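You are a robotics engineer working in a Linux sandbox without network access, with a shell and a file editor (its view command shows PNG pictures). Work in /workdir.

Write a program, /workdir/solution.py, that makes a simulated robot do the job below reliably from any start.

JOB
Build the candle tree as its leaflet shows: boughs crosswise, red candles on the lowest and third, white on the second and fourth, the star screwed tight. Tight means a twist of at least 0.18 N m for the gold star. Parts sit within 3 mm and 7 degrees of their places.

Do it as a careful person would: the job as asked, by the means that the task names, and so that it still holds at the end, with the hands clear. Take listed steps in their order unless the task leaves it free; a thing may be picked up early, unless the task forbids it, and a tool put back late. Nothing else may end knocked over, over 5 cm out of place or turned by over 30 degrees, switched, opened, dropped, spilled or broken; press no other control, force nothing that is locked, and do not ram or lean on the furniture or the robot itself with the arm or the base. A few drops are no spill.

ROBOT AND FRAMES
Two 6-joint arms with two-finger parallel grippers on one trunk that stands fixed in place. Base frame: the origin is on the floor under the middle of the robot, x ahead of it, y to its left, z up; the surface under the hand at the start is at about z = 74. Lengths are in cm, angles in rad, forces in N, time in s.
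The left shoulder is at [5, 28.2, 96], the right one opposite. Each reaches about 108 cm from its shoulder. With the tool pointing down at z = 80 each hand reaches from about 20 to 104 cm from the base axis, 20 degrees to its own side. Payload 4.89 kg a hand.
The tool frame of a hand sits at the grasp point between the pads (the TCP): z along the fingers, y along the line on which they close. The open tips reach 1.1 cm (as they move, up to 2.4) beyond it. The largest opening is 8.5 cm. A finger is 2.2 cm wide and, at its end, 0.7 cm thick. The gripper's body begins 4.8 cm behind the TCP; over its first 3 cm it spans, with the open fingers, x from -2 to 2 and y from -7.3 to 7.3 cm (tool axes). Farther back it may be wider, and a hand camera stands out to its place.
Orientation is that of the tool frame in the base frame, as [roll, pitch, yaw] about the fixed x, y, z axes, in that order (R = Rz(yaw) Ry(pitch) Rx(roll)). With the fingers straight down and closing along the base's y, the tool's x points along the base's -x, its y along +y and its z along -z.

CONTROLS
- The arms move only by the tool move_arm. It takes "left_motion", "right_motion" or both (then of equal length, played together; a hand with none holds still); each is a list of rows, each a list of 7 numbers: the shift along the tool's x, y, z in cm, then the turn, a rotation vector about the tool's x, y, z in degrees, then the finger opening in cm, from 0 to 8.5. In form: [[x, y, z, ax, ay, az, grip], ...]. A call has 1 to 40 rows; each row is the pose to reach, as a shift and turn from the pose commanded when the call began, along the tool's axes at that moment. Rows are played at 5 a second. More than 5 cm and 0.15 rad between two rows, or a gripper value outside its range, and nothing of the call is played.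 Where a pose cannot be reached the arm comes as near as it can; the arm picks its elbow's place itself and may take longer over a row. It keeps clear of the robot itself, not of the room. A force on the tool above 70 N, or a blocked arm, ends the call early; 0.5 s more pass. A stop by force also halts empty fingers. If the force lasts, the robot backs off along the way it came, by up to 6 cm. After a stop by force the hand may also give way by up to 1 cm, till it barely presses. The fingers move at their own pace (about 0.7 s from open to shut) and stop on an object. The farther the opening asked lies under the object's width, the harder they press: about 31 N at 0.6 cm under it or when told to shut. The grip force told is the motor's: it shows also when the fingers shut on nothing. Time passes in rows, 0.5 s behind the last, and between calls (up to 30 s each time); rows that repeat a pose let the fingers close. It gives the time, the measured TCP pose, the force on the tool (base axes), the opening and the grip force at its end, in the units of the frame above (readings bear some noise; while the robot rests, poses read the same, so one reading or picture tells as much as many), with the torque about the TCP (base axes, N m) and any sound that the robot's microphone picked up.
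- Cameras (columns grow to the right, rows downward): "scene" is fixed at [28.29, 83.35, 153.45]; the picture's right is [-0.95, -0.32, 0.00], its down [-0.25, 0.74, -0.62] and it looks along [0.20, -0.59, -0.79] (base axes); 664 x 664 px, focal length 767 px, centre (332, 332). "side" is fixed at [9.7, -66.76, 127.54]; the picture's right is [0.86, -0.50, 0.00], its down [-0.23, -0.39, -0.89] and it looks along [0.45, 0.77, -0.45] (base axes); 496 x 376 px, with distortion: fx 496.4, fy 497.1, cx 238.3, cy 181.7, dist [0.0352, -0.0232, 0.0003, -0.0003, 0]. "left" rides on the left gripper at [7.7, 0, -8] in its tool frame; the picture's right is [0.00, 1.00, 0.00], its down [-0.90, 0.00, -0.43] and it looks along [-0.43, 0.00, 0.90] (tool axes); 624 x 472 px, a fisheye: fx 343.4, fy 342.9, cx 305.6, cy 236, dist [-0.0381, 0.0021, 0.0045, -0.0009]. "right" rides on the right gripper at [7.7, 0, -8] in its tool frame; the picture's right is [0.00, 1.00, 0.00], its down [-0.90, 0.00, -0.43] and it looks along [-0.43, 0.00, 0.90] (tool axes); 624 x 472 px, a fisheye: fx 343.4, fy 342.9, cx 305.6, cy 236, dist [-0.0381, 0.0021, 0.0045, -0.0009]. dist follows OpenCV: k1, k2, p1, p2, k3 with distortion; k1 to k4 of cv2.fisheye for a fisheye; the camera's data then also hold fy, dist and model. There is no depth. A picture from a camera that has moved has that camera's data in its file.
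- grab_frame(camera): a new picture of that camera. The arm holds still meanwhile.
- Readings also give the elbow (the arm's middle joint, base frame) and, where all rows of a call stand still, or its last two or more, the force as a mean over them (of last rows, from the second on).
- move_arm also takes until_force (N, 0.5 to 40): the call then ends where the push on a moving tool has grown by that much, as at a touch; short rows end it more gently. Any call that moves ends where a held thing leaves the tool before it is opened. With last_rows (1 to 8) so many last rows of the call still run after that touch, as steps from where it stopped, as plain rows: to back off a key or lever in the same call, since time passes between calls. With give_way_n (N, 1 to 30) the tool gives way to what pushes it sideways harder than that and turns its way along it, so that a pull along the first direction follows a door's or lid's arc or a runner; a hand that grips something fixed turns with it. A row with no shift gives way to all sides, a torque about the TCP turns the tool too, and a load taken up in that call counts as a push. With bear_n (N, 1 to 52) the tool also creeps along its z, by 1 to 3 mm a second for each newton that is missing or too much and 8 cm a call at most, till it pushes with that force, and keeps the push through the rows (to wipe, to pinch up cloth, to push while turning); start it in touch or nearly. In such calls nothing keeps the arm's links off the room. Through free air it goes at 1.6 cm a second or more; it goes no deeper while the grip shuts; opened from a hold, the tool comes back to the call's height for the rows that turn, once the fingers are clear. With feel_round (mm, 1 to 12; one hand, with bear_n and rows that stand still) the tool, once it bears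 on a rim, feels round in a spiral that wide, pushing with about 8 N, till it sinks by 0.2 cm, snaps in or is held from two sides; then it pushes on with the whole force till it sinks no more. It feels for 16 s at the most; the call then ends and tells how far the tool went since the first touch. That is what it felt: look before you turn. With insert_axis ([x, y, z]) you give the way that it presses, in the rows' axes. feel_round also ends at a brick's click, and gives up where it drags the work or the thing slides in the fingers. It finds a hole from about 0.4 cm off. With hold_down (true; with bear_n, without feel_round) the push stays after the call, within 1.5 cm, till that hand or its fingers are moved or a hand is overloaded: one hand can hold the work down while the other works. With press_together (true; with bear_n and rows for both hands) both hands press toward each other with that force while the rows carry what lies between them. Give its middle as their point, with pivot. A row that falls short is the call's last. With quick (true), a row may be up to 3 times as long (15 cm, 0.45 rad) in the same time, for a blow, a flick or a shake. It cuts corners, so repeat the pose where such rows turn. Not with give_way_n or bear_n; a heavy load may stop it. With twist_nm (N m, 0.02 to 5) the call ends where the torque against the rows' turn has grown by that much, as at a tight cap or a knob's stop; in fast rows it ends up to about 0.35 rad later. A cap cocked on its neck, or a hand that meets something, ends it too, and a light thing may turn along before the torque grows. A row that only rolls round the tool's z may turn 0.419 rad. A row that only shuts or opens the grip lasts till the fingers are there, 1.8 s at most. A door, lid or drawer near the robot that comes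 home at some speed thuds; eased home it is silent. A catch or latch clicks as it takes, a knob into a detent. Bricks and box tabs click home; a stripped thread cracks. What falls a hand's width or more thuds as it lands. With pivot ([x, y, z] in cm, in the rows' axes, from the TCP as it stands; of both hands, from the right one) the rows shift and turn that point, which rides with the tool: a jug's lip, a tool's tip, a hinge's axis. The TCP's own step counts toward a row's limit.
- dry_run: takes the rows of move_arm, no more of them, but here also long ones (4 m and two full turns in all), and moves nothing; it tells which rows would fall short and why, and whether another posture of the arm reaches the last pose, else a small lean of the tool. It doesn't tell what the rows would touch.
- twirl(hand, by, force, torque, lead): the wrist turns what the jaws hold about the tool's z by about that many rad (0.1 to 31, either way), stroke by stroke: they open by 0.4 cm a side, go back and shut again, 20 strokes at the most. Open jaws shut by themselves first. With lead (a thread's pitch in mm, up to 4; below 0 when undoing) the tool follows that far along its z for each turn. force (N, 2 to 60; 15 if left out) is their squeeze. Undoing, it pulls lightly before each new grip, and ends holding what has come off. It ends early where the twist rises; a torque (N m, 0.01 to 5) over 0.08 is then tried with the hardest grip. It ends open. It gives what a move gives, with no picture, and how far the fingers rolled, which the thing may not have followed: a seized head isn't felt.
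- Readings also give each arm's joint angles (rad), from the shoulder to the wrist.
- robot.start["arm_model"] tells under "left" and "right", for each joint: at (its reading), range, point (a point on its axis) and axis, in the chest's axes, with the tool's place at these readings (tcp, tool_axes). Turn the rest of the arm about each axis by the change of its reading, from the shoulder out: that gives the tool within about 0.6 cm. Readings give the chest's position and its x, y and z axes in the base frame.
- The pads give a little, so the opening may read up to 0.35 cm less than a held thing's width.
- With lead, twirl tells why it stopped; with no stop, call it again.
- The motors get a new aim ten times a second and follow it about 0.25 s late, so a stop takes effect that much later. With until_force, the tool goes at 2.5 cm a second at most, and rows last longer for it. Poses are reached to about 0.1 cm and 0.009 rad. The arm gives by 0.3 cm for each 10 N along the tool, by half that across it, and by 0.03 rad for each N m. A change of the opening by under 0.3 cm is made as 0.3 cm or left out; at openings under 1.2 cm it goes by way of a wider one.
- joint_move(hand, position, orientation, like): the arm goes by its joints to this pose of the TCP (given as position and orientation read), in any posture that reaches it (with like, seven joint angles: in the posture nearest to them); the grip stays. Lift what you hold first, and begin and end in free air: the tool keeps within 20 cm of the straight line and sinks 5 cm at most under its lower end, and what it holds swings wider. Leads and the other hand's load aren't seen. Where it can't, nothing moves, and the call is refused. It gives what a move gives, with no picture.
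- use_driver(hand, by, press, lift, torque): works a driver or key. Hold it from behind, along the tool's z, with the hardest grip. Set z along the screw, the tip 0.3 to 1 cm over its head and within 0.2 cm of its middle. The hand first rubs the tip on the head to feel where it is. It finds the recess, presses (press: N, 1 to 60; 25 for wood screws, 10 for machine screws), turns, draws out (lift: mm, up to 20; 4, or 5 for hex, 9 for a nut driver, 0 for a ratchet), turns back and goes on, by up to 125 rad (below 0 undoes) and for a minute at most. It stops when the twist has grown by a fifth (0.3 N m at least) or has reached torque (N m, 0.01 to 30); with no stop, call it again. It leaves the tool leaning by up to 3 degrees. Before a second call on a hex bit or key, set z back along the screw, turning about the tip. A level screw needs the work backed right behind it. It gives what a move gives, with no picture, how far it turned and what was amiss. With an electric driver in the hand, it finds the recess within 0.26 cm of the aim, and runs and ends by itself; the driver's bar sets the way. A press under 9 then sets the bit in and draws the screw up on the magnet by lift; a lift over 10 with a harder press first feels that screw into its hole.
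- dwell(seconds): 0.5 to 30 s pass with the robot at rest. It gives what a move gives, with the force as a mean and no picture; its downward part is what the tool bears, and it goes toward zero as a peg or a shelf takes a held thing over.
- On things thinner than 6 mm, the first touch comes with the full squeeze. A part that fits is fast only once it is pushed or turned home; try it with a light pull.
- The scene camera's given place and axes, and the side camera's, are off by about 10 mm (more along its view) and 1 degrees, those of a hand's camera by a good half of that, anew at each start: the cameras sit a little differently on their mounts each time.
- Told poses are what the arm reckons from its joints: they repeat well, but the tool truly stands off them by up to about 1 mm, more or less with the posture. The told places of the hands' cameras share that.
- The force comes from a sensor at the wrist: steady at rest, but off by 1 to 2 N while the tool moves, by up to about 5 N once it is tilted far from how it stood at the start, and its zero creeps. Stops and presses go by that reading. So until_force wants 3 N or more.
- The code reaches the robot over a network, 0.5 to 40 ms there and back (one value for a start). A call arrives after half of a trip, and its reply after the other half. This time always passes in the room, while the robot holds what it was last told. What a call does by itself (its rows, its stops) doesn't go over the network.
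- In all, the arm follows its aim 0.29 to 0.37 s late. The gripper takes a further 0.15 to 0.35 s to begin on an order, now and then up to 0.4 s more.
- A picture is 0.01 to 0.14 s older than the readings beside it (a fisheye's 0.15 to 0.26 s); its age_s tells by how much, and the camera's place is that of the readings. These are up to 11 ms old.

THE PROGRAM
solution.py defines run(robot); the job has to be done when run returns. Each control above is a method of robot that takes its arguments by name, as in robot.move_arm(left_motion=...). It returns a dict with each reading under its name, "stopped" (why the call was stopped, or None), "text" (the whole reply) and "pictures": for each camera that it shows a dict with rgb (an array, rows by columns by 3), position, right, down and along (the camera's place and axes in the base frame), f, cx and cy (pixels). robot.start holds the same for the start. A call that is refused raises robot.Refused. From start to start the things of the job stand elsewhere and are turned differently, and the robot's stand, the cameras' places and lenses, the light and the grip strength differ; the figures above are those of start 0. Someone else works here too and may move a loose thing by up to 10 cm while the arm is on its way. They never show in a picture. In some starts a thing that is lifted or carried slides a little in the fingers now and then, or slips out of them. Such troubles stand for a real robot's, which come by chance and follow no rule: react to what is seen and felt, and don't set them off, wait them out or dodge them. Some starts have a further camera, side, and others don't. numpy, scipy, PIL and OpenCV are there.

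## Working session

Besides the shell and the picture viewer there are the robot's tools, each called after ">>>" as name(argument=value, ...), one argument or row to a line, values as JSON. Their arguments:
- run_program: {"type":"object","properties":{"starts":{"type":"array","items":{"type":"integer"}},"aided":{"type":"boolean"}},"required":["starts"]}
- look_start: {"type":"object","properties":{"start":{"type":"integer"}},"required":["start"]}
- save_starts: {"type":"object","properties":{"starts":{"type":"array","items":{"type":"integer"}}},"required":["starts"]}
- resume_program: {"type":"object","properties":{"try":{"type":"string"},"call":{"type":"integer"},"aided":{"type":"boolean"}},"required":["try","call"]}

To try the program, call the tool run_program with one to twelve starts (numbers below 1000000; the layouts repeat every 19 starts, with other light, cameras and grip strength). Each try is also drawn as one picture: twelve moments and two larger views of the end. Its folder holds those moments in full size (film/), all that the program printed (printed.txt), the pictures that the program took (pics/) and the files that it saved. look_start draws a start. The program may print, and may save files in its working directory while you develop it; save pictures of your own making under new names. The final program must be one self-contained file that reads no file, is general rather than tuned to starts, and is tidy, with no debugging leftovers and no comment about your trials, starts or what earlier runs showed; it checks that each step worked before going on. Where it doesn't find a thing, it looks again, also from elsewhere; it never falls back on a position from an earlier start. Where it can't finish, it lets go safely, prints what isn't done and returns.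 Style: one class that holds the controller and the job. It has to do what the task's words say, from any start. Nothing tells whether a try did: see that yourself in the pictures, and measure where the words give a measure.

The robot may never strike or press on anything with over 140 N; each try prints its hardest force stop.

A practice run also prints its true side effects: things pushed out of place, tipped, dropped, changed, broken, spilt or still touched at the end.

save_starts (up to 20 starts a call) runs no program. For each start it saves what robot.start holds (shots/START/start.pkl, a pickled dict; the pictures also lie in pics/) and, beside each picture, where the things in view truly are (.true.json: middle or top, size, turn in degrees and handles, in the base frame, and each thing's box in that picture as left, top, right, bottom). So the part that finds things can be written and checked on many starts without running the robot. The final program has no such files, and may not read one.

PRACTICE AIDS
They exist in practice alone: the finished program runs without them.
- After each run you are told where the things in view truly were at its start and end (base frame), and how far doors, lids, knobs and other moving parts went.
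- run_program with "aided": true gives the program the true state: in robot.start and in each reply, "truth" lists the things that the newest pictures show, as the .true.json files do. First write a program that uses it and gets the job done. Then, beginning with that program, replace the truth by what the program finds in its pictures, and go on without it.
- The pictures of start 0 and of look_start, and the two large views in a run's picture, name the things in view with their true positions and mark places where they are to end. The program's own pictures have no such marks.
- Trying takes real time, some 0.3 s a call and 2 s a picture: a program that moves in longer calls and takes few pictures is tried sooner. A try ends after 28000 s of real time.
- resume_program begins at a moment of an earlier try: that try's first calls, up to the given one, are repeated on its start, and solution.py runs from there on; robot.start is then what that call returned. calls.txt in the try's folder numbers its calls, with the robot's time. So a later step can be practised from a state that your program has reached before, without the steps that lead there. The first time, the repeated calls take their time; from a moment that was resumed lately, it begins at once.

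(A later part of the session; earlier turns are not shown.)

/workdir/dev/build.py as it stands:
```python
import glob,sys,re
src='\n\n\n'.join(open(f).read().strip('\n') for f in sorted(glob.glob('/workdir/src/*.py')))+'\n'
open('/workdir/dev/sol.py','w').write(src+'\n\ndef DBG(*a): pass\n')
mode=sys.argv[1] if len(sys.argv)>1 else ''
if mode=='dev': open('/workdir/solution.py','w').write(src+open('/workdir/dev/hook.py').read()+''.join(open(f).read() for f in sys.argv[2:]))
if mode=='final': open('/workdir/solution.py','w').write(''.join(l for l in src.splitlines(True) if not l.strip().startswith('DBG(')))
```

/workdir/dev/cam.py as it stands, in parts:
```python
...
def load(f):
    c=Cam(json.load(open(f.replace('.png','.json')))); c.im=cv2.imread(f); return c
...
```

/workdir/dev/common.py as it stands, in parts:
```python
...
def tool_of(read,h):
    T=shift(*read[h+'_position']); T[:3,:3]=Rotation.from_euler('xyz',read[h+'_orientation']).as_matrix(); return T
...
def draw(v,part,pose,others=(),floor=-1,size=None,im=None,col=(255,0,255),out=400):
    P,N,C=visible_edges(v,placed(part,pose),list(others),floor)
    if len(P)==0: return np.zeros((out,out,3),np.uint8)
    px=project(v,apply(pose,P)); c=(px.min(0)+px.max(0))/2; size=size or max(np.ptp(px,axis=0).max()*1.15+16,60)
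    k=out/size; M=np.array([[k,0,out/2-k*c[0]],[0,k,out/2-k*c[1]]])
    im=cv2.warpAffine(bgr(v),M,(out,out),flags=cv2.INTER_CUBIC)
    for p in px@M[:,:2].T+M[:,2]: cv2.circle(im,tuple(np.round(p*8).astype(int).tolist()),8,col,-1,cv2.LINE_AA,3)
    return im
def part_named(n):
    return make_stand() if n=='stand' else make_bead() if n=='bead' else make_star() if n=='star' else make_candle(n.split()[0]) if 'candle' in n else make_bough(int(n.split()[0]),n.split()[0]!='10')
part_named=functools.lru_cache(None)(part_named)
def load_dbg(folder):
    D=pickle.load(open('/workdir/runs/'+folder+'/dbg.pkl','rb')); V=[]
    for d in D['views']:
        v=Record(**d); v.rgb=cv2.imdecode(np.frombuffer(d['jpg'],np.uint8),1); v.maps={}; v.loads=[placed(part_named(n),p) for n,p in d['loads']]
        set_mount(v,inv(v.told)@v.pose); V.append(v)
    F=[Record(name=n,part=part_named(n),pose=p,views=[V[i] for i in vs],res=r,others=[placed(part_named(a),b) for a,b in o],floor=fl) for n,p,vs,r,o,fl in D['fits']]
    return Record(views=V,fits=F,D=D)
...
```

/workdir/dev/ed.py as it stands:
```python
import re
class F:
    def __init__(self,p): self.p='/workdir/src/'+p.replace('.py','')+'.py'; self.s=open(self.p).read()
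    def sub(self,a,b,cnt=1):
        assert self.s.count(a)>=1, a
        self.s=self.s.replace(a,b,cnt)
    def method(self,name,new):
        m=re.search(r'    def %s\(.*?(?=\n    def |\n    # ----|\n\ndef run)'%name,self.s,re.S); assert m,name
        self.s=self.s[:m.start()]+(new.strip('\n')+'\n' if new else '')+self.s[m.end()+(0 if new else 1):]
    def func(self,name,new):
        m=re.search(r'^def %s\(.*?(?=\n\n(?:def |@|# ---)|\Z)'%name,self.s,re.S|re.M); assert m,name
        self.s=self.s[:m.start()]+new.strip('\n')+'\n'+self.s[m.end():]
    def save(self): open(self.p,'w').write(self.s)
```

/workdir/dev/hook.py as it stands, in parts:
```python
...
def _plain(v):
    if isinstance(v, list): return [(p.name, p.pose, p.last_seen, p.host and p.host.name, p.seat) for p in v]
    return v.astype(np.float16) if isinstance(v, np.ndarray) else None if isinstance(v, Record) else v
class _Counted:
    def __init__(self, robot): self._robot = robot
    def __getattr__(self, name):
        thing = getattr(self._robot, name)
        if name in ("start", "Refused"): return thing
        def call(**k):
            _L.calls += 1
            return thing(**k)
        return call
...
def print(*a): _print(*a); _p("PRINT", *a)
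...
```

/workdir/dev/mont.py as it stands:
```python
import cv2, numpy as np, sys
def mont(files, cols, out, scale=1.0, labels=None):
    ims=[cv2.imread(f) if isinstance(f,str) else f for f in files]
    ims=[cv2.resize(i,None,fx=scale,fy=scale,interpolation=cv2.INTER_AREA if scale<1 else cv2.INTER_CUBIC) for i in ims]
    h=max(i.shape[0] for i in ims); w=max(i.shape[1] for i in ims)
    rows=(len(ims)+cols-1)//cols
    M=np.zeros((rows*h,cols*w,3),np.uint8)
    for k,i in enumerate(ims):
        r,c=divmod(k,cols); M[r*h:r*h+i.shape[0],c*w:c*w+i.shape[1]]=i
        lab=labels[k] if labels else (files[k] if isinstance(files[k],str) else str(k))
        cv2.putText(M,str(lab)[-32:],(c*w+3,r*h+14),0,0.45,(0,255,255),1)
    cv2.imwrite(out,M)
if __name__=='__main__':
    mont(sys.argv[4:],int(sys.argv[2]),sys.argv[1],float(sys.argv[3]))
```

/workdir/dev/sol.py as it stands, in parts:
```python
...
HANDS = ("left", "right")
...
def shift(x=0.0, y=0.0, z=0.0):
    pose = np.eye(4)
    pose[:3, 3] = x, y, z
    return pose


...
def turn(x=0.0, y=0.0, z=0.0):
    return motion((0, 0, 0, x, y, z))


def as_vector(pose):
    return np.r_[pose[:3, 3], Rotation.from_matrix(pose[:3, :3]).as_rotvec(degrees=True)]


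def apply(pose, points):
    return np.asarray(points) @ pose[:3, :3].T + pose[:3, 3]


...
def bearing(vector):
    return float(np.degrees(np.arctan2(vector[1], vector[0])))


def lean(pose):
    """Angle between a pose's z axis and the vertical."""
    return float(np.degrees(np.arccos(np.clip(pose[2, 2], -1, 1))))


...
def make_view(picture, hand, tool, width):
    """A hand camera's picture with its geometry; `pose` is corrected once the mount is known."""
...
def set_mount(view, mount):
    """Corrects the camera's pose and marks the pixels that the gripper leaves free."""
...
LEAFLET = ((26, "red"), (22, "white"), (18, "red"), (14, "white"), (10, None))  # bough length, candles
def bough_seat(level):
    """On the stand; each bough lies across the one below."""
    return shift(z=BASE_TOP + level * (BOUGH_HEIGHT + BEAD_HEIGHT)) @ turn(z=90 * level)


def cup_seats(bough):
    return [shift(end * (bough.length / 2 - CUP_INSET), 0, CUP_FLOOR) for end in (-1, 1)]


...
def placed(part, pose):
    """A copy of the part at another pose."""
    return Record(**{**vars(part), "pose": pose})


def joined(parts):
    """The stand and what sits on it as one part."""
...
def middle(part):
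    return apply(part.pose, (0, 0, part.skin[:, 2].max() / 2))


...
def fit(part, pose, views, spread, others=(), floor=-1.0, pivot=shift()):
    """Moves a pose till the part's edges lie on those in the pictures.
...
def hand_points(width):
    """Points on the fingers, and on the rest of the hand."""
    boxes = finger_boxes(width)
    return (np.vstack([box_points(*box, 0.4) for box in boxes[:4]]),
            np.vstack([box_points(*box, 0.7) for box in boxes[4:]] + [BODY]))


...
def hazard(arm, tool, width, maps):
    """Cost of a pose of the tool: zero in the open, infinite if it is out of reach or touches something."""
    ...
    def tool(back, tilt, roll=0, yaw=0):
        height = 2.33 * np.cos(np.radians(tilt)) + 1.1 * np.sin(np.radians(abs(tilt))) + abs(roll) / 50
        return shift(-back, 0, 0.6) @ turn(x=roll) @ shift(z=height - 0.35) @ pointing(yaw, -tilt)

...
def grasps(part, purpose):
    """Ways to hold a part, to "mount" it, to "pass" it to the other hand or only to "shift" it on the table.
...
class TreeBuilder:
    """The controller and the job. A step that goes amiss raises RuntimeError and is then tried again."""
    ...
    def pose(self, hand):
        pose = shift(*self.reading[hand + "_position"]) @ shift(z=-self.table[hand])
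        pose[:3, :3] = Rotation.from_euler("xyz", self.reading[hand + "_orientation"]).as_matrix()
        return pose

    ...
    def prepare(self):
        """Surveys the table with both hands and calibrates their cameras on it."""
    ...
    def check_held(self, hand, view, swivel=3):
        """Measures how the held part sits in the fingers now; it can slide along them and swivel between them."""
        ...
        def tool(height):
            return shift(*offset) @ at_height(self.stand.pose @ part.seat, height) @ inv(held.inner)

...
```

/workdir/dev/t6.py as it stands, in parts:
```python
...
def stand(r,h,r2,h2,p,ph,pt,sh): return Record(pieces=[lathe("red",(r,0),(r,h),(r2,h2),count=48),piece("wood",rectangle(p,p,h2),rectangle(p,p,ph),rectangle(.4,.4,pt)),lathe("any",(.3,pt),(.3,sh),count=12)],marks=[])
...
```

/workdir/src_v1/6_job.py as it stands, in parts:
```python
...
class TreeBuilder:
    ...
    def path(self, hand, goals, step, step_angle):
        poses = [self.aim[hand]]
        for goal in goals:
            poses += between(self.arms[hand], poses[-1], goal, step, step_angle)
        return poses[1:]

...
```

View /tmp/m.png

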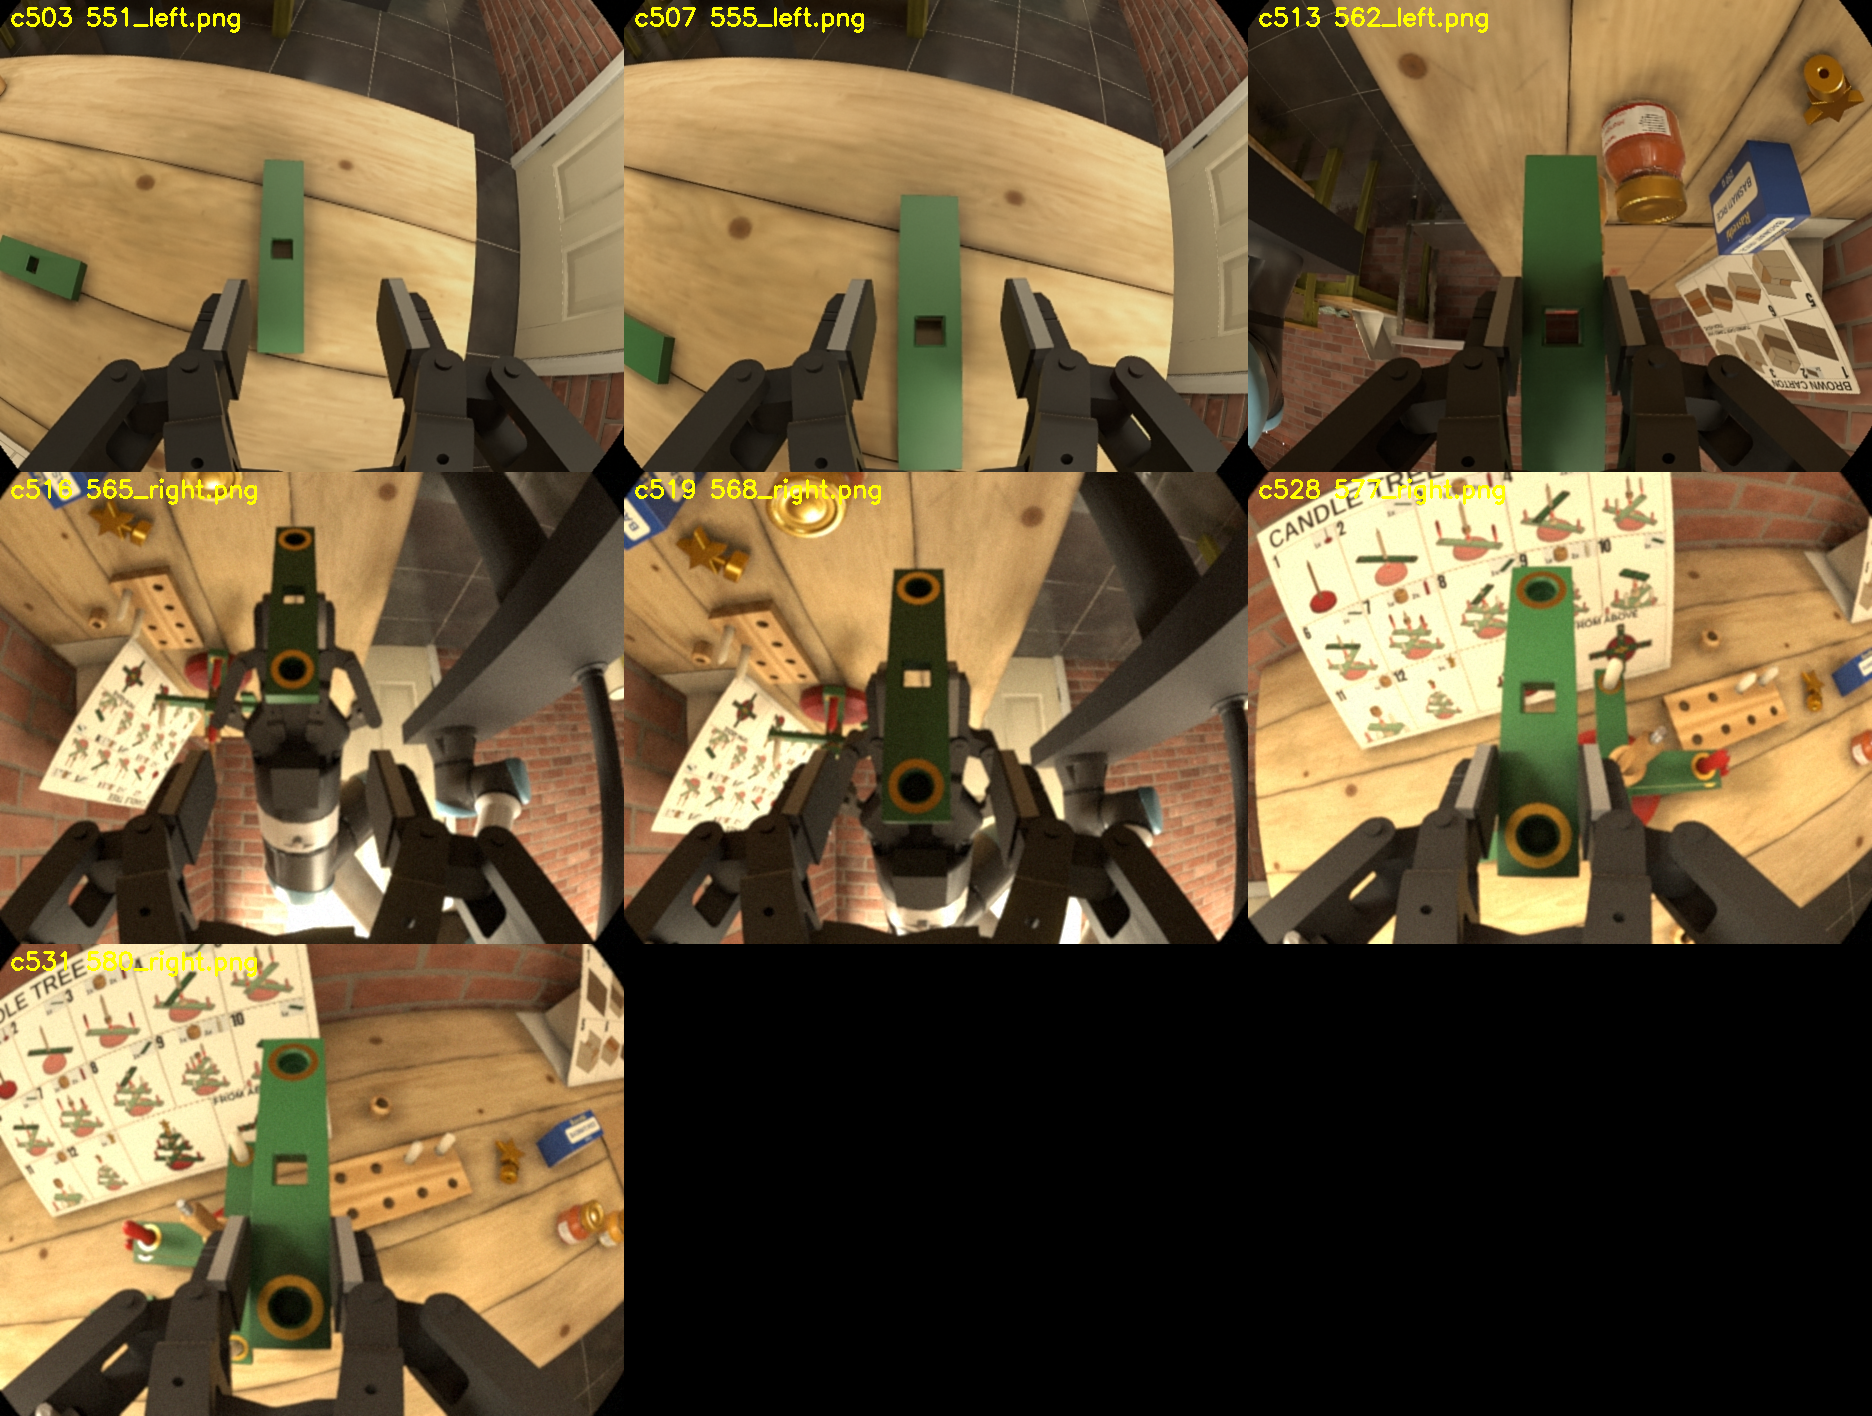

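```bash
cd /workdir && cat dev/common.py; cat runs/048_start68/pics/580_right.json | head -c 900; echo; cat dev/x_high.py; grep -h -A14 "^pass" runs/047*/log.txt | grep "^pass" | head -40
```

```text
import sys,os,pickle,time,json; sys.path.insert(0,'/workdir/dev')
os.system('cd /workdir && python dev/build.py')
from sol import *
from mont import mont
np.set_printoptions(precision=2,suppress=True,linewidth=200)
def tool_of(read,h):
    T=shift(*read[h+'_position']); T[:3,:3]=Rotation.from_euler('xyz',read[h+'_orientation']).as_matrix(); return T
def old_mount(m):
    return motion(np.r_[m[:3],-np.degrees(m[3:6])])
def load_log(folder,mounts=None):
    V=[]
    for l in pickle.load(open(folder+'/log.pkl','rb')):
        h=l['hand']
        if h not in HANDS: continue
        v=make_view(l['pic'],h,tool_of(l['read'],h),l['read'][h+'_width']); v.told=shift(z=-74)@v.told; v.tool=shift(z=-74)@v.tool; v.truth=l['read'].get('truth'); v.tag=l['tag']; v.read=l['read']
        set_mount(v,old_mount(mounts[h]) if mounts else np.eye(4)); V.append(v)
    return V
def survey(s):
    C=pickle.load(open('/workdir/dev/cal008.pkl','rb'))
    return load_log(f'/workdir/runs/008_start{s}',{h:C[s,h] for h in HANDS})
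def bgr(v): return v.rgb[...,::-1].copy()
def prep(V):
    for h in HANDS:
        W=[v for v in V if v.hand==h]
        if W:
            t=table_tint(W[:12])
            for v in W: v.tint=t; v.maps={}
    return V
def draw(v,part,pose,others=(),floor=-1,size=None,im=None,col=(255,0,255),out=400):
    P,N,C=visible_edges(v,placed(part,pose),list(others),floor)
    if len(P)==0: return np.zeros((out,out,3),np.uint8)
    px=project(v,apply(pose,P)); c=(px.min(0)+px.max(0))/2; size=size or max(np.ptp(px,axis=0).max()*1.15+16,60)
    k=out/size; M=np.array([[k,0,out/2-k*c[0]],[0,k,out/2-k*c[1]]])
    im=cv2.warpAffine(bgr(v),M,(out,out),flags=cv2.INTER_CUBIC)
    for p in px@M[:,:2].T+M[:,2]: cv2.circle(im,tuple(np.round(p*8).astype(int).tolist()),8,col,-1,cv2.LINE_AA,3)
    return im
def part_named(n):
    return make_stand() if n=='stand' else make_bead() if n=='bead' else make_star() if n=='star' else make_candle(n.split()[0]) if 'candle' in n else make_bough(int(n.split()[0]),n.split()[0]!='10')
part_named=functools.lru_cache(None)(part_named)
def load_dbg(folder):
    D=pickle.load(open('/workdir/runs/'+folder+'/dbg.pkl','rb')); V=[]
    for d in D['views']:
        v=Record(**d); v.rgb=cv2.imdecode(np.frombuffer(d['jpg'],np.uint8),1); v.maps={}; v.loads=[placed(part_named(n),p) for n,p in d['loads']]
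        set_mount(v,inv(v.told)@v.pose); V.append(v)
    F=[Record(name=n,part=part_named(n),pose=p,views=[V[i] for i in vs],res=r,others=[placed(part_named(a),b) for a,b in o],floor=fl) for n,p,vs,r,o,fl in D['fits']]
    return Record(views=V,fits=F,D=D)
def truth_of(v,name):
    T=[t for t in v.truth or [] if name in t['name']]
    return np.array(T[0]['centre'])-(0,0,74) if T else None
class Refused(Exception): pass
def job_from(snap,start=0):
    class R:
        class Refused(Exception): pass
    R.start=pickle.load(open(f'/workdir/shots/{start}/start.pkl','rb'))
    J=TreeBuilder(R); S=pickle.load(open('/workdir/runs/'+snap,'rb')); pool=[J.stand]+J.loose; S.pop('setbacks',0); S.pop('arms',0)
    for k,v in S.items():
        if isinstance(v,list):
            parts=[]
            for name,pose,seen,host,seat in v:
                p=pool.pop([q.name for q in pool].index(name)); p.pose,p.last_seen,p.host,p.seat=pose,seen,host,seat; parts.append(p)
            setattr(J,k,parts)
        elif isinstance(v,np.ndarray): setattr(J,k,v.astype(getattr(J,k).dtype))
        elif v is not None: setattr(J,k,v)
    for p in J.tree+J.loose: p.host=p.host and [q for q in J.tree if q.name==p.host][0]
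    return J
{"position": [55.95, 8.9, 113.38], "right": [-0.2701, -0.9629, 0.0018], "down": [-0.9072, 0.2538, -0.3356], "along": [0.3226, -0.0921, -0.9421], "f": 343.4, "cx": 305.6, "cy": 236.0, "fy": 342.9, "dist": [-0.0381, 0.0021, 0.0045, -0.0009], "model": "fisheye", "age_s": 0.197}

_pick, _dropped, _rng = TreeBuilder.pick, [], np.random.default_rng()
def _pick2(self, plan):
    _pick(self, plan)
    part, hand = plan.part, plan.hand
    if part.name in _dropped or _rng.uniform() > {"candle": 0.0, "bead": 0.0, "bough": 0.7, "star": 0.6}[part.kind]: return
    _dropped.append(part.name)
    h = _rng.uniform(8, 22)
    up = raised(self.arms[hand], self.aim[hand], self.aim[hand][2, 3] + h)
    way = unit((self.stand.pose - up)[:2, 3]) * _rng.uniform(0, 5)
    goal = shift(*way) @ shift(*up[:3, 3]) @ turn(*_rng.uniform(-8, 8, 2), _rng.uniform(-25, 25)) @ shift(*-up[:3, 3]) @ up
    self.go(hand, up)
    if self.roomy(hand, goal, self.maps(), 1.25): self.go(hand, goal)
    _p("PRINT inject drop", part.name, h)
    held, self.held[hand] = self.held[hand], None
    self.set_fingers(hand, held.width + 1.5); self.set_fingers(hand, 0)
    self.held[hand] = held
    self.check_grip(hand)
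TreeBuilder.pick = _pick2
_persist = TreeBuilder.search
def _search(self, name):
    if self.failures > 5: raise KeyError("give up")
    return _persist(self, name)
TreeBuilder.search = _search
pass [ 0.   -0.11 -0.02  0.1   0.68  0.1 ] 0.87
pass [ 0.02 -0.01 -0.03  0.1  -0.14 -0.  ] 0.86
pass [-0.07 -0.08 -0.11 -0.02 -0.15 -0.11] 0.86
pass [ 0.08 -0.   -0.11 -0.03 -0.45 -0.04] 0.86
pass [-0.02  0.08  0.04 -0.08 -0.1  -0.07] 0.90
pass [-0.04 -0.04  0.1  -0.33  0.13  0.03] 0.84
pass [ 0.11  0.04  0.17  0.07 -0.7  -0.09] 0.87
pass [-0.03 -0.    0.04  0.11  0.36 -0.  ] 0.86
pass [-0.01 -0.05  0.01  0.01  0.44  0.13] 0.80
pass [-0.   -0.01  0.08 -0.01  0.33 -0.04] 0.79
pass [ 0.09 -0.01  0.01 -0.26 -0.04  0.11] 0.80
pass [-0.02 -0.02  0.08 -0.09  0.03  0.49] 0.81
```

```bash
cd /workdir && cat > dev/from_pics.py <<'E'
from common import *
import glob
S0=pickle.load(open('/workdir/shots/0/start.pkl','rb'))
def nominal(h):
    v=make_view(S0['pictures'][h],h,tool_of(S0,h),8); return inv(v.tool)@v.told
def pics(run):
    d='/workdir/runs/'+run
    calls=[int(l.split()[0]) for l in open(d+'/calls.txt') if 'grab_frame' in l]
    P=sorted([p for p in glob.glob(d+'/pics/*.png') if not os.path.basename(p).startswith('000')],key=lambda p:int(os.path.basename(p).split('_')[0]))
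    return dict(zip(calls,P))
def view_of(p,width,J=None):
    h=p.split('_')[-1][:-4]; j=json.load(open(p[:-3]+'json')); j['rgb']=cv2.imread(p)[...,::-1].copy()
    v=make_view(j,h,None,width); v.told=shift(z=-(J.table[h] if J else 74))@v.told; v.tool=v.told@inv(nominal(h))
    set_mount(v,J.mount[h] if J else shift()); v.tint=J and J.tint[h]
    return v
def job_of(run,n=24):
    class R:
        class Refused(Exception): pass
        start=S0
    J=TreeBuilder(R); P=list(pics(run).values())[:n]
    J.go=lambda *a,**k:None
    J.sweep=lambda h,o=0:[view_of(p,0) for p in P if h in os.path.basename(p)]
    J.prepare(); del J.go,J.sweep
    return J
E
cat > dev/t68.py <<'E'
from from_pics import *
J=job_of('048_start68'); P=pics('048_start68')
print({h:as_vector(m) for h,m in J.mount.items()},J.table)
J.stand.pose=shift(61.6,13.4)@turn(z=75)
def put(name,host,seat):
    p=[q for q in J.loose if q.name==name][0]; J.loose=[q for q in J.loose if q is not p]; J.tree.append(p); p.host,p.seat,p.pose=host,seat,host.pose@seat
J.loose.sort(key=lambda p:(p.name=='white candle' and p.pose[0,3]>66) or (p.name=='bead' and (p.pose[0,3]>70 or norm(p.pose[:2,3]-(40.9,9.5))<1)))
for level in range(3):
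    b=J.boughs[level]; put(b.name,J.stand,bough_seat(level)); put('bead',J.stand,bough_seat(level)@shift(z=1.2))
    for s in cup_seats(b): put(LEAFLET[level][1]+' candle',b,s)
J.post_measured=True
b=J.boughs[3]; b.pose=None; b.last_seen=shift(52,55)
print([(p.name,p.pose is not None and p.pose[:3,3]) for p in J.loose])
exec(open('hook.py').read().split('class _Counted')[0])
pickle.dump({k:_plain(v) for k,v in vars(J).items() if k not in("robot","reading","setbacks","boughs","candles","aim","opening")},open('/workdir/runs/048_start68/snap12.pkl','wb'))
V=[view_of(P[c],2.9,J) for c in (528,531)]
g=grasps(placed(b,shift()),'pass')[0]
for v in V:
    J.held['right']=Record(part=b,width=3,inner=inv(g.tool),tries=1)
    J.check_held('right',v); print(as_vector(g.tool@J.held['right'].inner))
    inner=J.held['right'].inner
    print('finger z',apply(inv(inner),hand_points(4.2)[0])[:,2].min())
    v.loads=[placed(b,v.tool@inner)]
r=fit(joined(J.tree),J.stand.pose,V,(0.3,0.3,0.005,0.01,0.01,0.01)); print(as_vector(r.pose),r.score)
cv2.imwrite('/tmp/m.png',np.vstack([np.hstack([draw(v,b,v.loads[0].pose,out=700) for v in V]),np.hstack([draw(v,joined(J.tree),r.pose,v.loads,out=700) for v in V])]))
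E
cd dev && OMP_NUM_THREADS=1 python t68.py
```

```text
{'left': array([-0.13,  0.32,  0.29, -0.44, -0.55,  0.25]), 'right': array([ 0.74,  0.6 , -0.13,  0.59, -0.27,  0.18])} {'left': np.float64(74.07476019722827), 'right': np.float64(74.12142134652318)}
[('14 cm bough', False), ('10 cm bough', array([58.04, 31.05, -0.  ])), ('star', array([ 61.4 , -21.57,   1.58])), ('white candle', array([ 67.76, -12.76,   0.6 ])), ('white candle', array([67.78, -8.31,  0.6 ])), ('bead', array([75.8 , -7.53, -0.  ])), ('bead', array([41.  ,  9.47, -0.  ]))]
[ 0.07 -0.07  0.17 -0.02  0.07 -0.14]
finger z 0.17022474083369987
[ 0.03 -0.05  0.23 -0.02  0.53 -0.19]
finger z 0.08427990305400312
[61.49 13.25 -0.    0.    0.   75.  ] 0.6897435875687948
```

View /tmp/m.png

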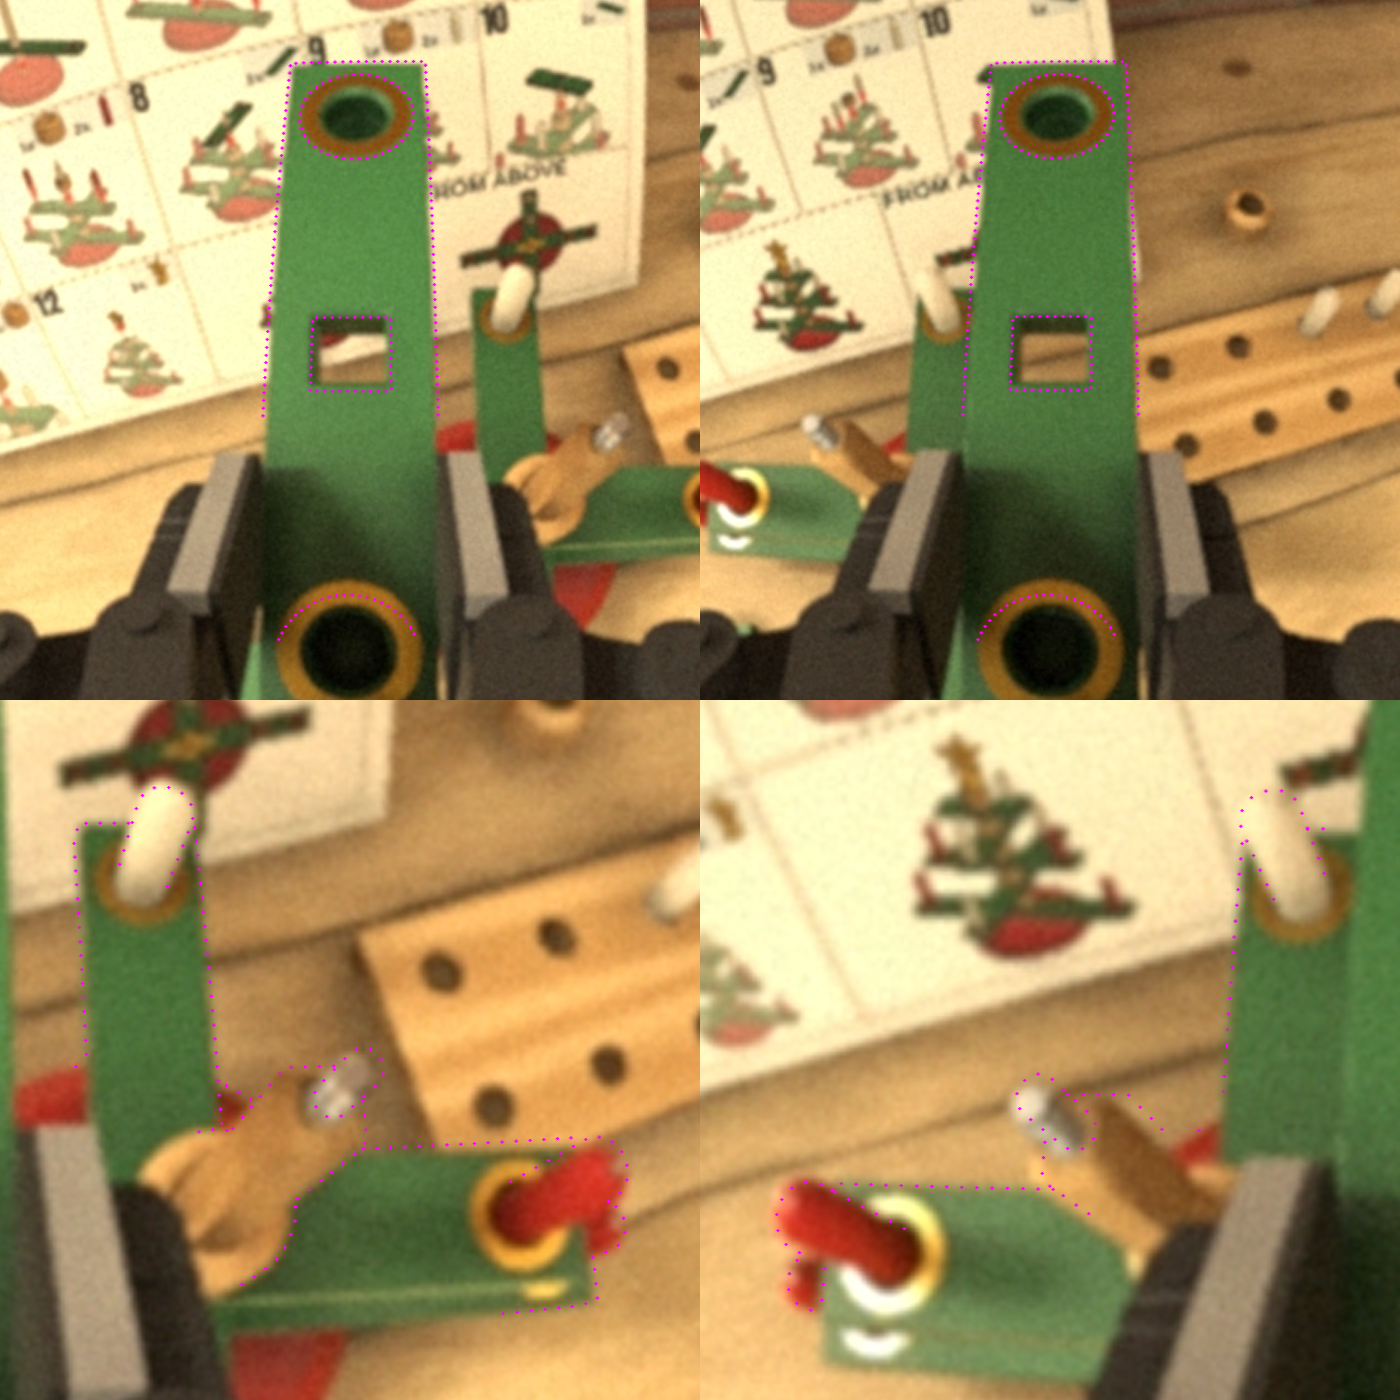

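```bash
cd /workdir && cat > dev/x_68.py <<'E'

def _tamper(self):
    b = self.boughs[3]; b.last_seen = None
    self.held["right"] = Record(part=b, width=3.0, inner=inv(grasps(placed(b, shift()), "pass")[0].tool), tries=2)
    self.opening["right"] = 0
    self.aim = {hand: self.pose(hand) for hand in HANDS}
_conf = TreeBuilder.confirm
def _conf2(self, part, views):
    r = _conf(self, part, views)
    if r: raise KeyError("enough")
    return r
TreeBuilder.confirm = _conf2
E
cd dev && cat > e.py <<'E'
from ed import F
f=F('6_job')
f.sub('''            if hazard(self.arms[hand], goal.pose @ grip, held.width + 1.2, maps) < 1:''','''            if hazard(self.arms[hand], shift(z=1) @ goal.pose @ grip, held.width + 1.2, maps) < 1 + self.failures:''')
f.save()
E
python e.py; cd .. && python dev/resume.py runs/048_start68/snap12.pkl dev/x_68.py
```

```text
(no output)
```

>>> resume_program(
  try="048_start68",
  call=524,
  aided=true,
)

```text
start 68: the program ran to its end; ended at 986 s after 68 calls; force stops 0; side effects: none; picture: runs/049_start68/film.png
truly, at the start (base frame, cm): red tree stand middle [63.8, 12.4, 85.5], turned 167.0 degrees; longest green bough middle [60.9, 49.9, 74.6], turned 2.0 degrees; red candle middle [63.2, 0.8, 77.3], turned 90.0 degrees; red candle middle [67.7, -3.7, 77.3], turned 90.0 degrees; wooden bead middle [51.4, 25.3, 75.2], turned 94.0 degrees; long green bough middle [57.6, 61.0, 74.6], turned -1.0 degrees; white candle middle [63.2, -8.2, 77.3], turned 90.0 degrees; white candle middle [67.7, -12.7, 77.3], turned 90.0 degrees; wooden bead middle [51.9, -3.2, 75.2], turned 141.0 degrees; middle green bough middle [54.9, 44.2, 74.6], turned -2.0 degrees; red candle middle [63.2, -12.7, 77.3],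 turned 90.0 degrees; red candle middle [67.7, 0.8, 77.3], turned 90.0 degrees; wooden bead middle [40.9, 9.5, 75.2], turned 104.0 degrees; short green bough middle [50.5, 55.8, 74.6], turned 1.0 degrees; white candle middle [63.2, -3.7, 77.3], turned 90.0 degrees; white candle middle [67.7, -8.2, 77.3], turned 90.0 degrees
truly, at the end (base frame, cm): red tree stand middle [61.5, 13.4, 85.5], turned 165.0 degrees; longest green bough middle [61.5, 13.4, 77.8], turned -105.0 degrees; red candle middle [64.5, 24.4, 80.2], turned 75.0 degrees; red candle middle [59.6, 6.2, 87.6], turned 75.0 degrees; wooden bead middle [61.5, 13.5, 79.6], turned 61.0 degrees; long green bough middle [61.6, 13.4, 81.5], turned 165.0 degrees; white candle middle [70.7, 10.8, 83.9], turned -150.0 degrees; white candle middle [67.7, -12.8, 77.3], turned 90.0 degrees; wooden bead middle [61.6, 13.4, 87.0], turned 143.0 degrees; middle green bough middle [61.6, 13.4, 85.2], turned 74.0 degrees; red candle middle [63.6, 20.4, 87.6], turned 120.0 degrees; red candle middle [58.6, 2.3, 80.2], turned 30.0 degrees; wooden bead middle [40.9, 9.5, 75.2], turned 104.0 degrees; short green bough middle [61.5, 13.4, 88.9], turned -16.0 degrees; white candle middle [52.5, 15.9, 83.9], turned -150.0 degrees; white candle middle [67.7, -8.3, 77.3], turned 90.0 degrees
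Trying again: the 14 cm bough does not go down the post.
Traceback (most recent call last):
  File "solution.py", line 1999, in run
    try: _run(_Counted(robot))
         ~~~~^^^^^^^^^^^^^^^^^
  File "solution.py", line 1926, in run
    TreeBuilder(robot).run()
    ~~~~~~~~~~~~~~~~~~~~~~^^
  File "solution.py", line 1911, in run
    self.build()
    ~~~~~~~~~~^^
  File "solution.py", line 1895, in build
    self.persist(self.add, bough.name, self.stand, bough_seat(level))
    ~~~~~~~~~~~~^^^^^^^^^^^^^^^^^^^^^^^^^^^^^^^^^^^^^^^^^^^^^^^^^^^^^
  File "solution.py", line 1866, in persist
    result = step(*details)
  File "solution.py", line 2025, in <lambda>
    TreeBuilder.add = lambda self, *a: _L.done.pop(0) if _L.done else _add(self, *a)
                                                                      ~~~~^^^^^^^^^^
  File "solution.py", line 1831, in add
    return hand and self.mount_part(hand, host, seat)
                    ~~~~~~~~~~~~~~~^^^^^^^^^^^^^^^^^^
  File "solution.py", line 1847, in mount_part
    return self.confirm(part, [] if part.kind == "star" else [self.look(hand)]) and part
           ~~~~~~~~~~~~^^^^^^^^^^^^^^^^^^^^^^^^^^^^^^^^^^^^^^^^^^^^^^^^^^^^^^^^
  File "solution.py", line 2035, in _conf2
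    if r: raise KeyError("enough")
          ^^^^^^^^^^^^^^^^^^^^^^^^
KeyError: 'enough'
```

```bash
cd /workdir && cut -c1-200 runs/049_start68/log.txt | head -110 | sed 's/  */ /g'
```

```text
 mv r t871 c2 [59.29 20.23 28.28] e [-0.01 0. -0.04 0.2 -0.19 0.01] F [-0.4, -0.5, 0.6] w 3.00 
 look 0
 mv r t874 c5 [56.18 8.64 28.28] e [ 0.01 0.02 -0.02 0.1 -0.19 -0.07] F [-0.6, 0.0, 0.0] w 3.00 
 look 1
held [ 0.04 -0.02 0.2 -0. 0.19 -0.12] 0.78 true (array([-0.33, -0. , 0.3 ]), 165.0, 0)
 tree [-0.15 -0.13] 0.69 true [-0.05 -0.13]
 mv r t877 c8 [57.54 14.32 26.37] e [ 0.01 -0.06 -0.01 -0.09 0.18 0.17] F [-0.4, -0.6, 0.0] w 3.00 
 mv r t880 c9 [57.54 14.32 23.52] e [ 0.1 -0.06 -0.46 -0.01 0.13 0.21] F [-6.1, 1.2, 6.4] w 3.00 
thread True 21.45 [-5.7 1.8 6.4] [0. 0.] 0.04
 mv r t881 c10 [57.47 14.35 22.87] e [ 0.12 -0.07 -0.41 0.03 0.19 0.17] F [-5.6, 1.5, 5.5] w 3.00 
thread True 20.79 [-5.2 2.1 5.5] [-0.08 0.02] 0.08
 mv r t883 c11 [57.39 14.38 21.57] e [ 0.85 -0.07 -1. -0.01 0.42 0.49] F [-3.1, 1.2, 0.6] w 3.00 stopped in row 6 (right hand): the force
 mv r t884 c12 [57.39 14.38 22.7 ] e [ 0.15 -0.03 -0.16 -0.13 0.13 -0.19] F [-5.9, -0.2, 4.4] w 3.00 
thread False 20.43 [-5.5 0.4 4.4] [-0.15 0.05] 0.09
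 mv r t885 c13 [57.31 14.38 23.5 ] e [ 0.18 0.06 0.11 -0.05 0.13 -0.27] F [-0.3, -0.7, -0.4] w 3.00 
 mv r t887 c14 [57.31 14.38 21.57] e [ 0.89 -0.01 -0.92 0.06 0.3 -0.15] F [-2.7, 1.2, 1.1] w 3.00 stopped in row 6 (right hand): the force
 mv r t888 c15 [57.31 14.38 22.67] e [ 0.19 -0.03 -0.13 -0.03 -0.27 -0.36] F [-6.0, 0.0, 3.1] w 3.00 
thread False 20.40 [-5.6 0.6 3.1] [-0.23 0.06] 0.06
 mv r t889 c16 [57.23 14.39 23.47] e [ 0.17 0.01 0.09 -0.09 -0.39 -0.36] F [-0.9, -0.5, -0.4] w 3.00 
 mv r t891 c17 [57.23 14.39 21.57] e [ 0.97 -0.08 -0.88 -0.08 -0.1 -0.19] F [-0.6, -0.4, 1.6] w 3.00 stopped in row 7 (right hand): the force
 mv r t892 c18 [57.23 14.39 22.66] e [ 0.18 -0.06 -0.11 0.1 -0.1 -0.19] F [1.8, 1.2, 3.5] w 3.00 
thread False 20.40 [2.2 1.8 3.5] [-0.31 0.07] 0.20
 mv r t893 c19 [57.29 14.44 23.46] e [ 0.01 0.02 -0. -0.02 -0.22 -0.19] F [-0.5, -1.0, 0.0] w 3.00 
seated False 6.69 [-0.1 -0.4 0. ]
 mv r t896 c20 [57.29 14.44 28.07] e [ 0.06 0.03 -0.01 -0.02 -0.1 -0.19] F [-0.6, -0.4, 0.6] w 3.00 
PRINT Trying again: the 14 cm bough does not go down the post.
 mv r t903 c21 [47.53 21.01 33.97] e [-0.07 0.05 -0.04 -0.02 0.07 0.22] F [-0.6, -1.5, 0.9] w 3.00 
 mv r t909 c22 [42.94 24.09 6.47] e [-0.02 -0.05 -0.07 -0.19 0.01 -0.02] F [-0.7, -1.4, 1.2] w 3.00 
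 mv r t911 c23 [42.93 24.07 3.07] e [ 0.59 -0.03 -0.51 -0.03 -0.1 -0.01] F [-0.5, -1.1, 1.3] w 3.00 stopped in row 9 (right hand): the force
 mv r t913 c24 [42.93 24.12 3.78] e [ 0.05 -0.03 -0.07 -0.06 -0.08 -0.09] F [-0.7, -1.2, 1.4] w 4.16 
 mv r t914 c25 [42.93 24.12 7.78] e [-0.03 -0.02 -0.08 -0.06 -0.08 -0.09] F [-0.8, -1.6, 1.0] w 4.16 
 mv r t920 c26 [ 37. -51. 38.] e [-0.12 -0.04 -0.04 0.03 0.11 0.09] F [-0.3, -0.1, 0.6] w 4.16 
 mv l t924 c27 [69.15 13.27 30.1 ] e [ 0.05 0. 0.15 -0.09 -0.11 0.21] F [-0.4, 0.0, 0.1] w 4.20 
 look 2
 tree [0.14 0.1 ] 0.92 true [ 0.09 -0.03]
 mv l t926 c30 [70.49 13.37 25.1 ] e [ 0.01 0.04 0. -0.03 -0.11 0.2 ] F [-0.3, -0.3, 0.6] w 4.16 
 look 3
 mv l t928 c33 [68.69 14.41 25.1 ] e [-0.02 -0.02 0.02 -0.03 -0.23 0.2 ] F [0.1, -0.4, -0.1] w 4.20 
 look 4
 mv l t930 c36 [68.69 12.33 25.1 ] e [ 0.03 0.06 -0.01 -0.09 -0.11 0.09] F [0.1, 0.4, 0.1] w 4.20 
 look 5
post [61.59 13.34] 74.47 (array([ 0.09, -0.06, 0.05]), -0.5)
plan 14 cm bough 36 ('left', 0.92, [array([ 45.11, 32.29, 4.19, -19.26, -14.88, -103.69]), array([ 57.35, 14.52, 17.12, -2.85, -20.87, -15.35])])
 mv l t936 c40 [68.68 12.34 28.1 ] e [ 0.04 -0.03 0.05 -0.01 -0.09 0.18] F [-0.6, -0.1, 0.3] w 4.20 
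 mv l t941 c41 [43.55 26.5 14.19] e [-0.11 -0.04 -0.05 0.34 -0.1 -0.14] F [-0.1, 0.4, 1.1] w 4.56 
 look 6
locate 14 cm bough 0.94 1.00 0.94
 mv l t943 c44 [45.15 32.62 12.82] e [-0.07 -0.08 -0.07 0.06 -0.31 -0.08] F [0.7, -0.3, 1.2] w 4.60 
 mv l t946 c45 [45.15 32.62 6.82] e [ 0.04 -0.01 -0.03 0.13 -0.09 -0.18] F [-0.1, 0.1, 1.3] w 4.56 
 look 7
locate 14 cm bough 0.91 0.96 0.93
 mv l t950 c48 [45.13 32.57 2.82] e [-0.03 -0.04 -0.06 0.15 -0.09 -0.14] F [0.3, 0.1, 0.7] w 4.60 
 mv l t953 c49 [45.13 32.57 2.82] e [-0.01 -0.05 -0.04 0.08 0.09 -0.04] F [0.4, 0.0, 1.2] w 3.00 
closed 14 cm bough (array([-0. , -0.08, 0. ]), -105.0, 0) [0.4 0. 1.2] 36.90
 mv l t955 c50 [45.13 32.57 6.12] e [-0.01 -0.07 -0.03 0.04 0.09 -0.15] F [0.2, -0.3, 0.1] w 3.00 
 mv l t961 c52 [55.74 8.74 28.45] e [-0.05 -0.01 0.02 -0.3 0.09 -0.24] F [1.1, 0.2, 0.2] w 3.00 
 look 8
 mv l t964 c55 [58.95 20.3 28.45] e [ 0.01 0.01 -0.05 -0.25 0.2 -0.13] F [0.6, -0.4, 0.3] w 3.00 
 look 9
held [ 0.01 0.03 0.09 0.01 -0.49 -0. ] 0.93 true (array([-0. , -0.02, 0.11]), -15.0, 0)
 tree [-0.01 0.01] 0.87 true [ 0.08 -0.05]
 mv l t967 c58 [57.34 14.5 26.7 ] e [ 0.02 -0. 0.02 0.11 -0.06 0.09] F [1.3, 0.1, 0.6] w 3.00 
 mv l t970 c59 [57.34 14.5 23.85] e [-0. 0. -0.02 0.02 -0.06 -0.01] F [0.5, 1.7, 1.1] w 3.00 
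thread True 21.08 [-0.8 1.6 0.5] [0. 0.] -0.04
 mv l t972 c60 [57.32 14.54 23.2 ] e [-0.06 -0.04 0.01 0.07 -0.06 -0.01] F [0.6, 0.5, 0.4] w 3.00 
thread True 20.42 [-0.7 0.4 -0.2] [-0.02 0.05] -0.05
 mv l t973 c61 [57.32 14.54 21.9 ] e [-0.04 -0.02 0.05 0.11 -0.06 0.09] F [0.9, -0.1, 0.6] w 3.00 
thread True 19.08 [-0.4 -0.2 0. ] [-0.02 0.05] -0.04
 mv l t976 c62 [57.32 14.54 17.7 ] e [-0.03 -0. 0.04 0.11 -0.06 0.09] F [0.7, -0.1, 0.8] w 3.00 
thread True 14.88 [-0.6 -0.2 0.2] [-0.02 0.05] -0.03
 mv l t978 c63 [57.32 14.54 16.4 ] e [-0.31 -0. -0.7 0.07 -0.17 -0.01] F [0.7, 0.4, 1.2] w 3.00 stopped in row 10 (left hand): the force
seated True 0.08 [-0.6 0.3 0.6]
 mv l t980 c64 [57.34 14.54 17.11] e [ 0.06 0.02 -0.08 0.1 -0.13 0.1 ] F [1.0, 0.7, 0.4] w 4.20 
 mv l t981 c65 [57.34 14.54 21.11] e [ 0.03 -0.01 -0.04 0.1 -0.13 0.1 ] F [0.8, 0.3, 0.0] w 4.20 
 look 10
sits 14 cm bough [-0.03 0.05 -0.03 -0.49 -0.1 -0.11] 0.98 1.00
ADDED 14 cm bough (array([ 0.08, -0.05, 0. ]), -16.0, 0) stand (array([ 0.08, -0.05, 0.05]), 165.0, 0) t 982 cpu 7
 mv l t986 c68 [37. 63. 38.] e [ 0.09 -0.03 -0.05 -0.09 0.11 -0.32] F [-0.3, -0.3, 0.2] w 4.20 
PRINT Traceback (most recent call last):
 File "solution.py", line 1999, in run
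 try: _run(_Counted(robot))
 ~~~~^^^^^^^^^^^^^^^^^
 File "solution.py", line 1926, in run
 TreeBuilder(robot).run()
 ~~~~~~~~~~~~~~~~~~~~~~^^
 File "solution.py", line 1911, in run
 self.build()
 ~~~~~~~~~~^^
 File "solution.py", line 1895, in build
 self.persist(self.add, bough.name, self.stand, bough_seat(level))
 ~~~~~~~~~~~~^^^^^^^^^^^^^^^^^^^^^^^^^^^^^^^^^^^^^^^^^^^^^^^^^^^^^
 File "solution.py", line 1866, in persist
 result = step(*details)
 File "solution.py", line 2025, in <lambda>
 TreeBuilder.add = lambda self, *a: _L.done.pop(0) if _L.done else _add(self, *a)
 ~~~~^^^^^^^^^^
 File "solution.py", line 1831, in add
 return hand and self.mount_part(hand, host, seat)
 ~~~~~~~~~~~~~~~^^^^^^^^^^^^^^^^^^
 File "solution.py", line 1847, in mount_part
 return self.confirm(part, [] if part.kind == "star" else [self.look(hand)]) and part
 ~~~~~~~~~~~~^^^^^^^^^^^^^^^^^^^^^^^^^^^^^^^^^^^^^^^^^^^^^^^^^^^^^^^^
 File "solution.py", line 2035, in _conf2
 if r: raise KeyError("enough")
 ^^^^^^^^^^^^^^^^^^^^^^^^
KeyError: 'enough'

MEM 152
```

```bash
cd /workdir/dev && cat > t69.py <<'E'
from common import *
import glob,re
res={}
SP=[(0.05,0.05,0.25),(0.15,0.05,0.25),(0.3,0.05,0.25)]
for d in sorted(glob.glob('/workdir/runs/04[1-9]_*')):
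    if not os.path.exists(d+'/dbg.pkl'): continue
    L=open(d+'/log.txt').read().splitlines()
    if not any(l.startswith('held') and 'array' in l for l in L): continue
    D=load_dbg(d.split('/')[-1]); last=None
    for i,l in enumerate(L):
        w=l.split()
        if w and w[0]=='look': last=int(w[1])
        if l.startswith('held') and 'array' in l:
            if L[i-1].split()[0]=='fit': F=D.fits[int(L[i-1].split()[1])]
            elif '049' in d and last==1:
                b=part_named('14 cm bough'); v=D.views[1]; F=Record(part=b,name=b.name,views=[v],others=[],pose=v.tool@inv(grasps(placed(b,shift()),'pass')[0].tool))
            else: continue
            if 'bough' not in F.name: continue
            v=F.views[0]; grip=inv(F.pose)@v.tool
            T=[np.array(t['centre'])-(0,0,74) for t in v.truth if 'bough' in t['name']]
            t=min(T,key=lambda t:norm(t-middle(placed(F.part,F.pose))))
            pivot=shift(*apply(grip,(0,0,1.5)))@turn(z=bearing(grip[:,1])-90)
            e0=(middle(placed(F.part,F.pose))-t)@F.pose[:3,:3]; row=[e0]; sc=[]
            for s in SP:
                r=fit(F.part,F.pose,[v],(*s,0.2,3,0.2),F.others,pivot=pivot); row.append((middle(placed(F.part,r.pose))-t)@F.pose[:3,:3]); sc.append(round(r.score,2))
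            k='pass' if abs(lean(grip)-135)<4 else 'over' if lean(grip)<90 else 'norm'
            res.setdefault(k,[]).append(row)
            if k=='pass': print(d[-10:],F.name[:2],*row,*sc)
for k,r in res.items():
    r=np.array(r); print(k,len(r),'\nrms',np.sqrt((r**2).mean(0)).ravel(),'\nmax',abs(r).max(0).ravel())
E
time OMP_NUM_THREADS=1 python t69.py
```

```text
047_start0 18 [-0.06  0.03  0.05] [-0.08 -0.03  0.13] [-0.09 -0.03  0.14] [-0.09 -0.03  0.14] 0.96 0.96 0.96
047_start0 14 [-0.15 -0.06 -0.  ] [-0.12 -0.13  0.02] [-0.12 -0.13  0.01] [-0.11 -0.13  0.01] 0.93 0.93 0.93
047_start5 18 [-0.15 -0.05  0.06] [-0.15 -0.02  0.08] [-0.13 -0.02  0.04] [-0.13 -0.02  0.04] 0.97 0.97 0.97
047_start9 26 [-0.01  0.05  0.1 ] [ 0.01 -0.04  0.12] [ 0.02 -0.04  0.1 ] [ 0.03 -0.04  0.09] 0.86 0.86 0.86
49_start68 14 [-0.37 -0.07  0.1 ] [-0.32 -0.09  0.29] [-0.23 -0.09  0.17] [-0.21 -0.09  0.15] 0.78 0.79 0.79
norm 20 
rms [0.07 0.03 0.1  0.06 0.07 0.07 0.06 0.07 0.07 0.07 0.07 0.07] 
max [0.13 0.08 0.41 0.12 0.14 0.14 0.13 0.14 0.14 0.14 0.14 0.14]
over 4 
rms [0.04 0.03 0.13 0.04 0.03 0.18 0.04 0.03 0.14 0.05 0.03 0.13] 
max [0.06 0.04 0.22 0.07 0.05 0.3  0.08 0.05 0.2  0.08 0.05 0.2 ]
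pass 5 
rms [0.19 0.05 0.07 0.17 0.08 0.15 0.13 0.07 0.11 0.13 0.07 0.1 ] 
max [0.37 0.07 0.1  0.32 0.13 0.29 0.23 0.13 0.17 0.21 0.13 0.15]
real	0m11.835s
user	0m10.608s
sys	0m0.618s
```

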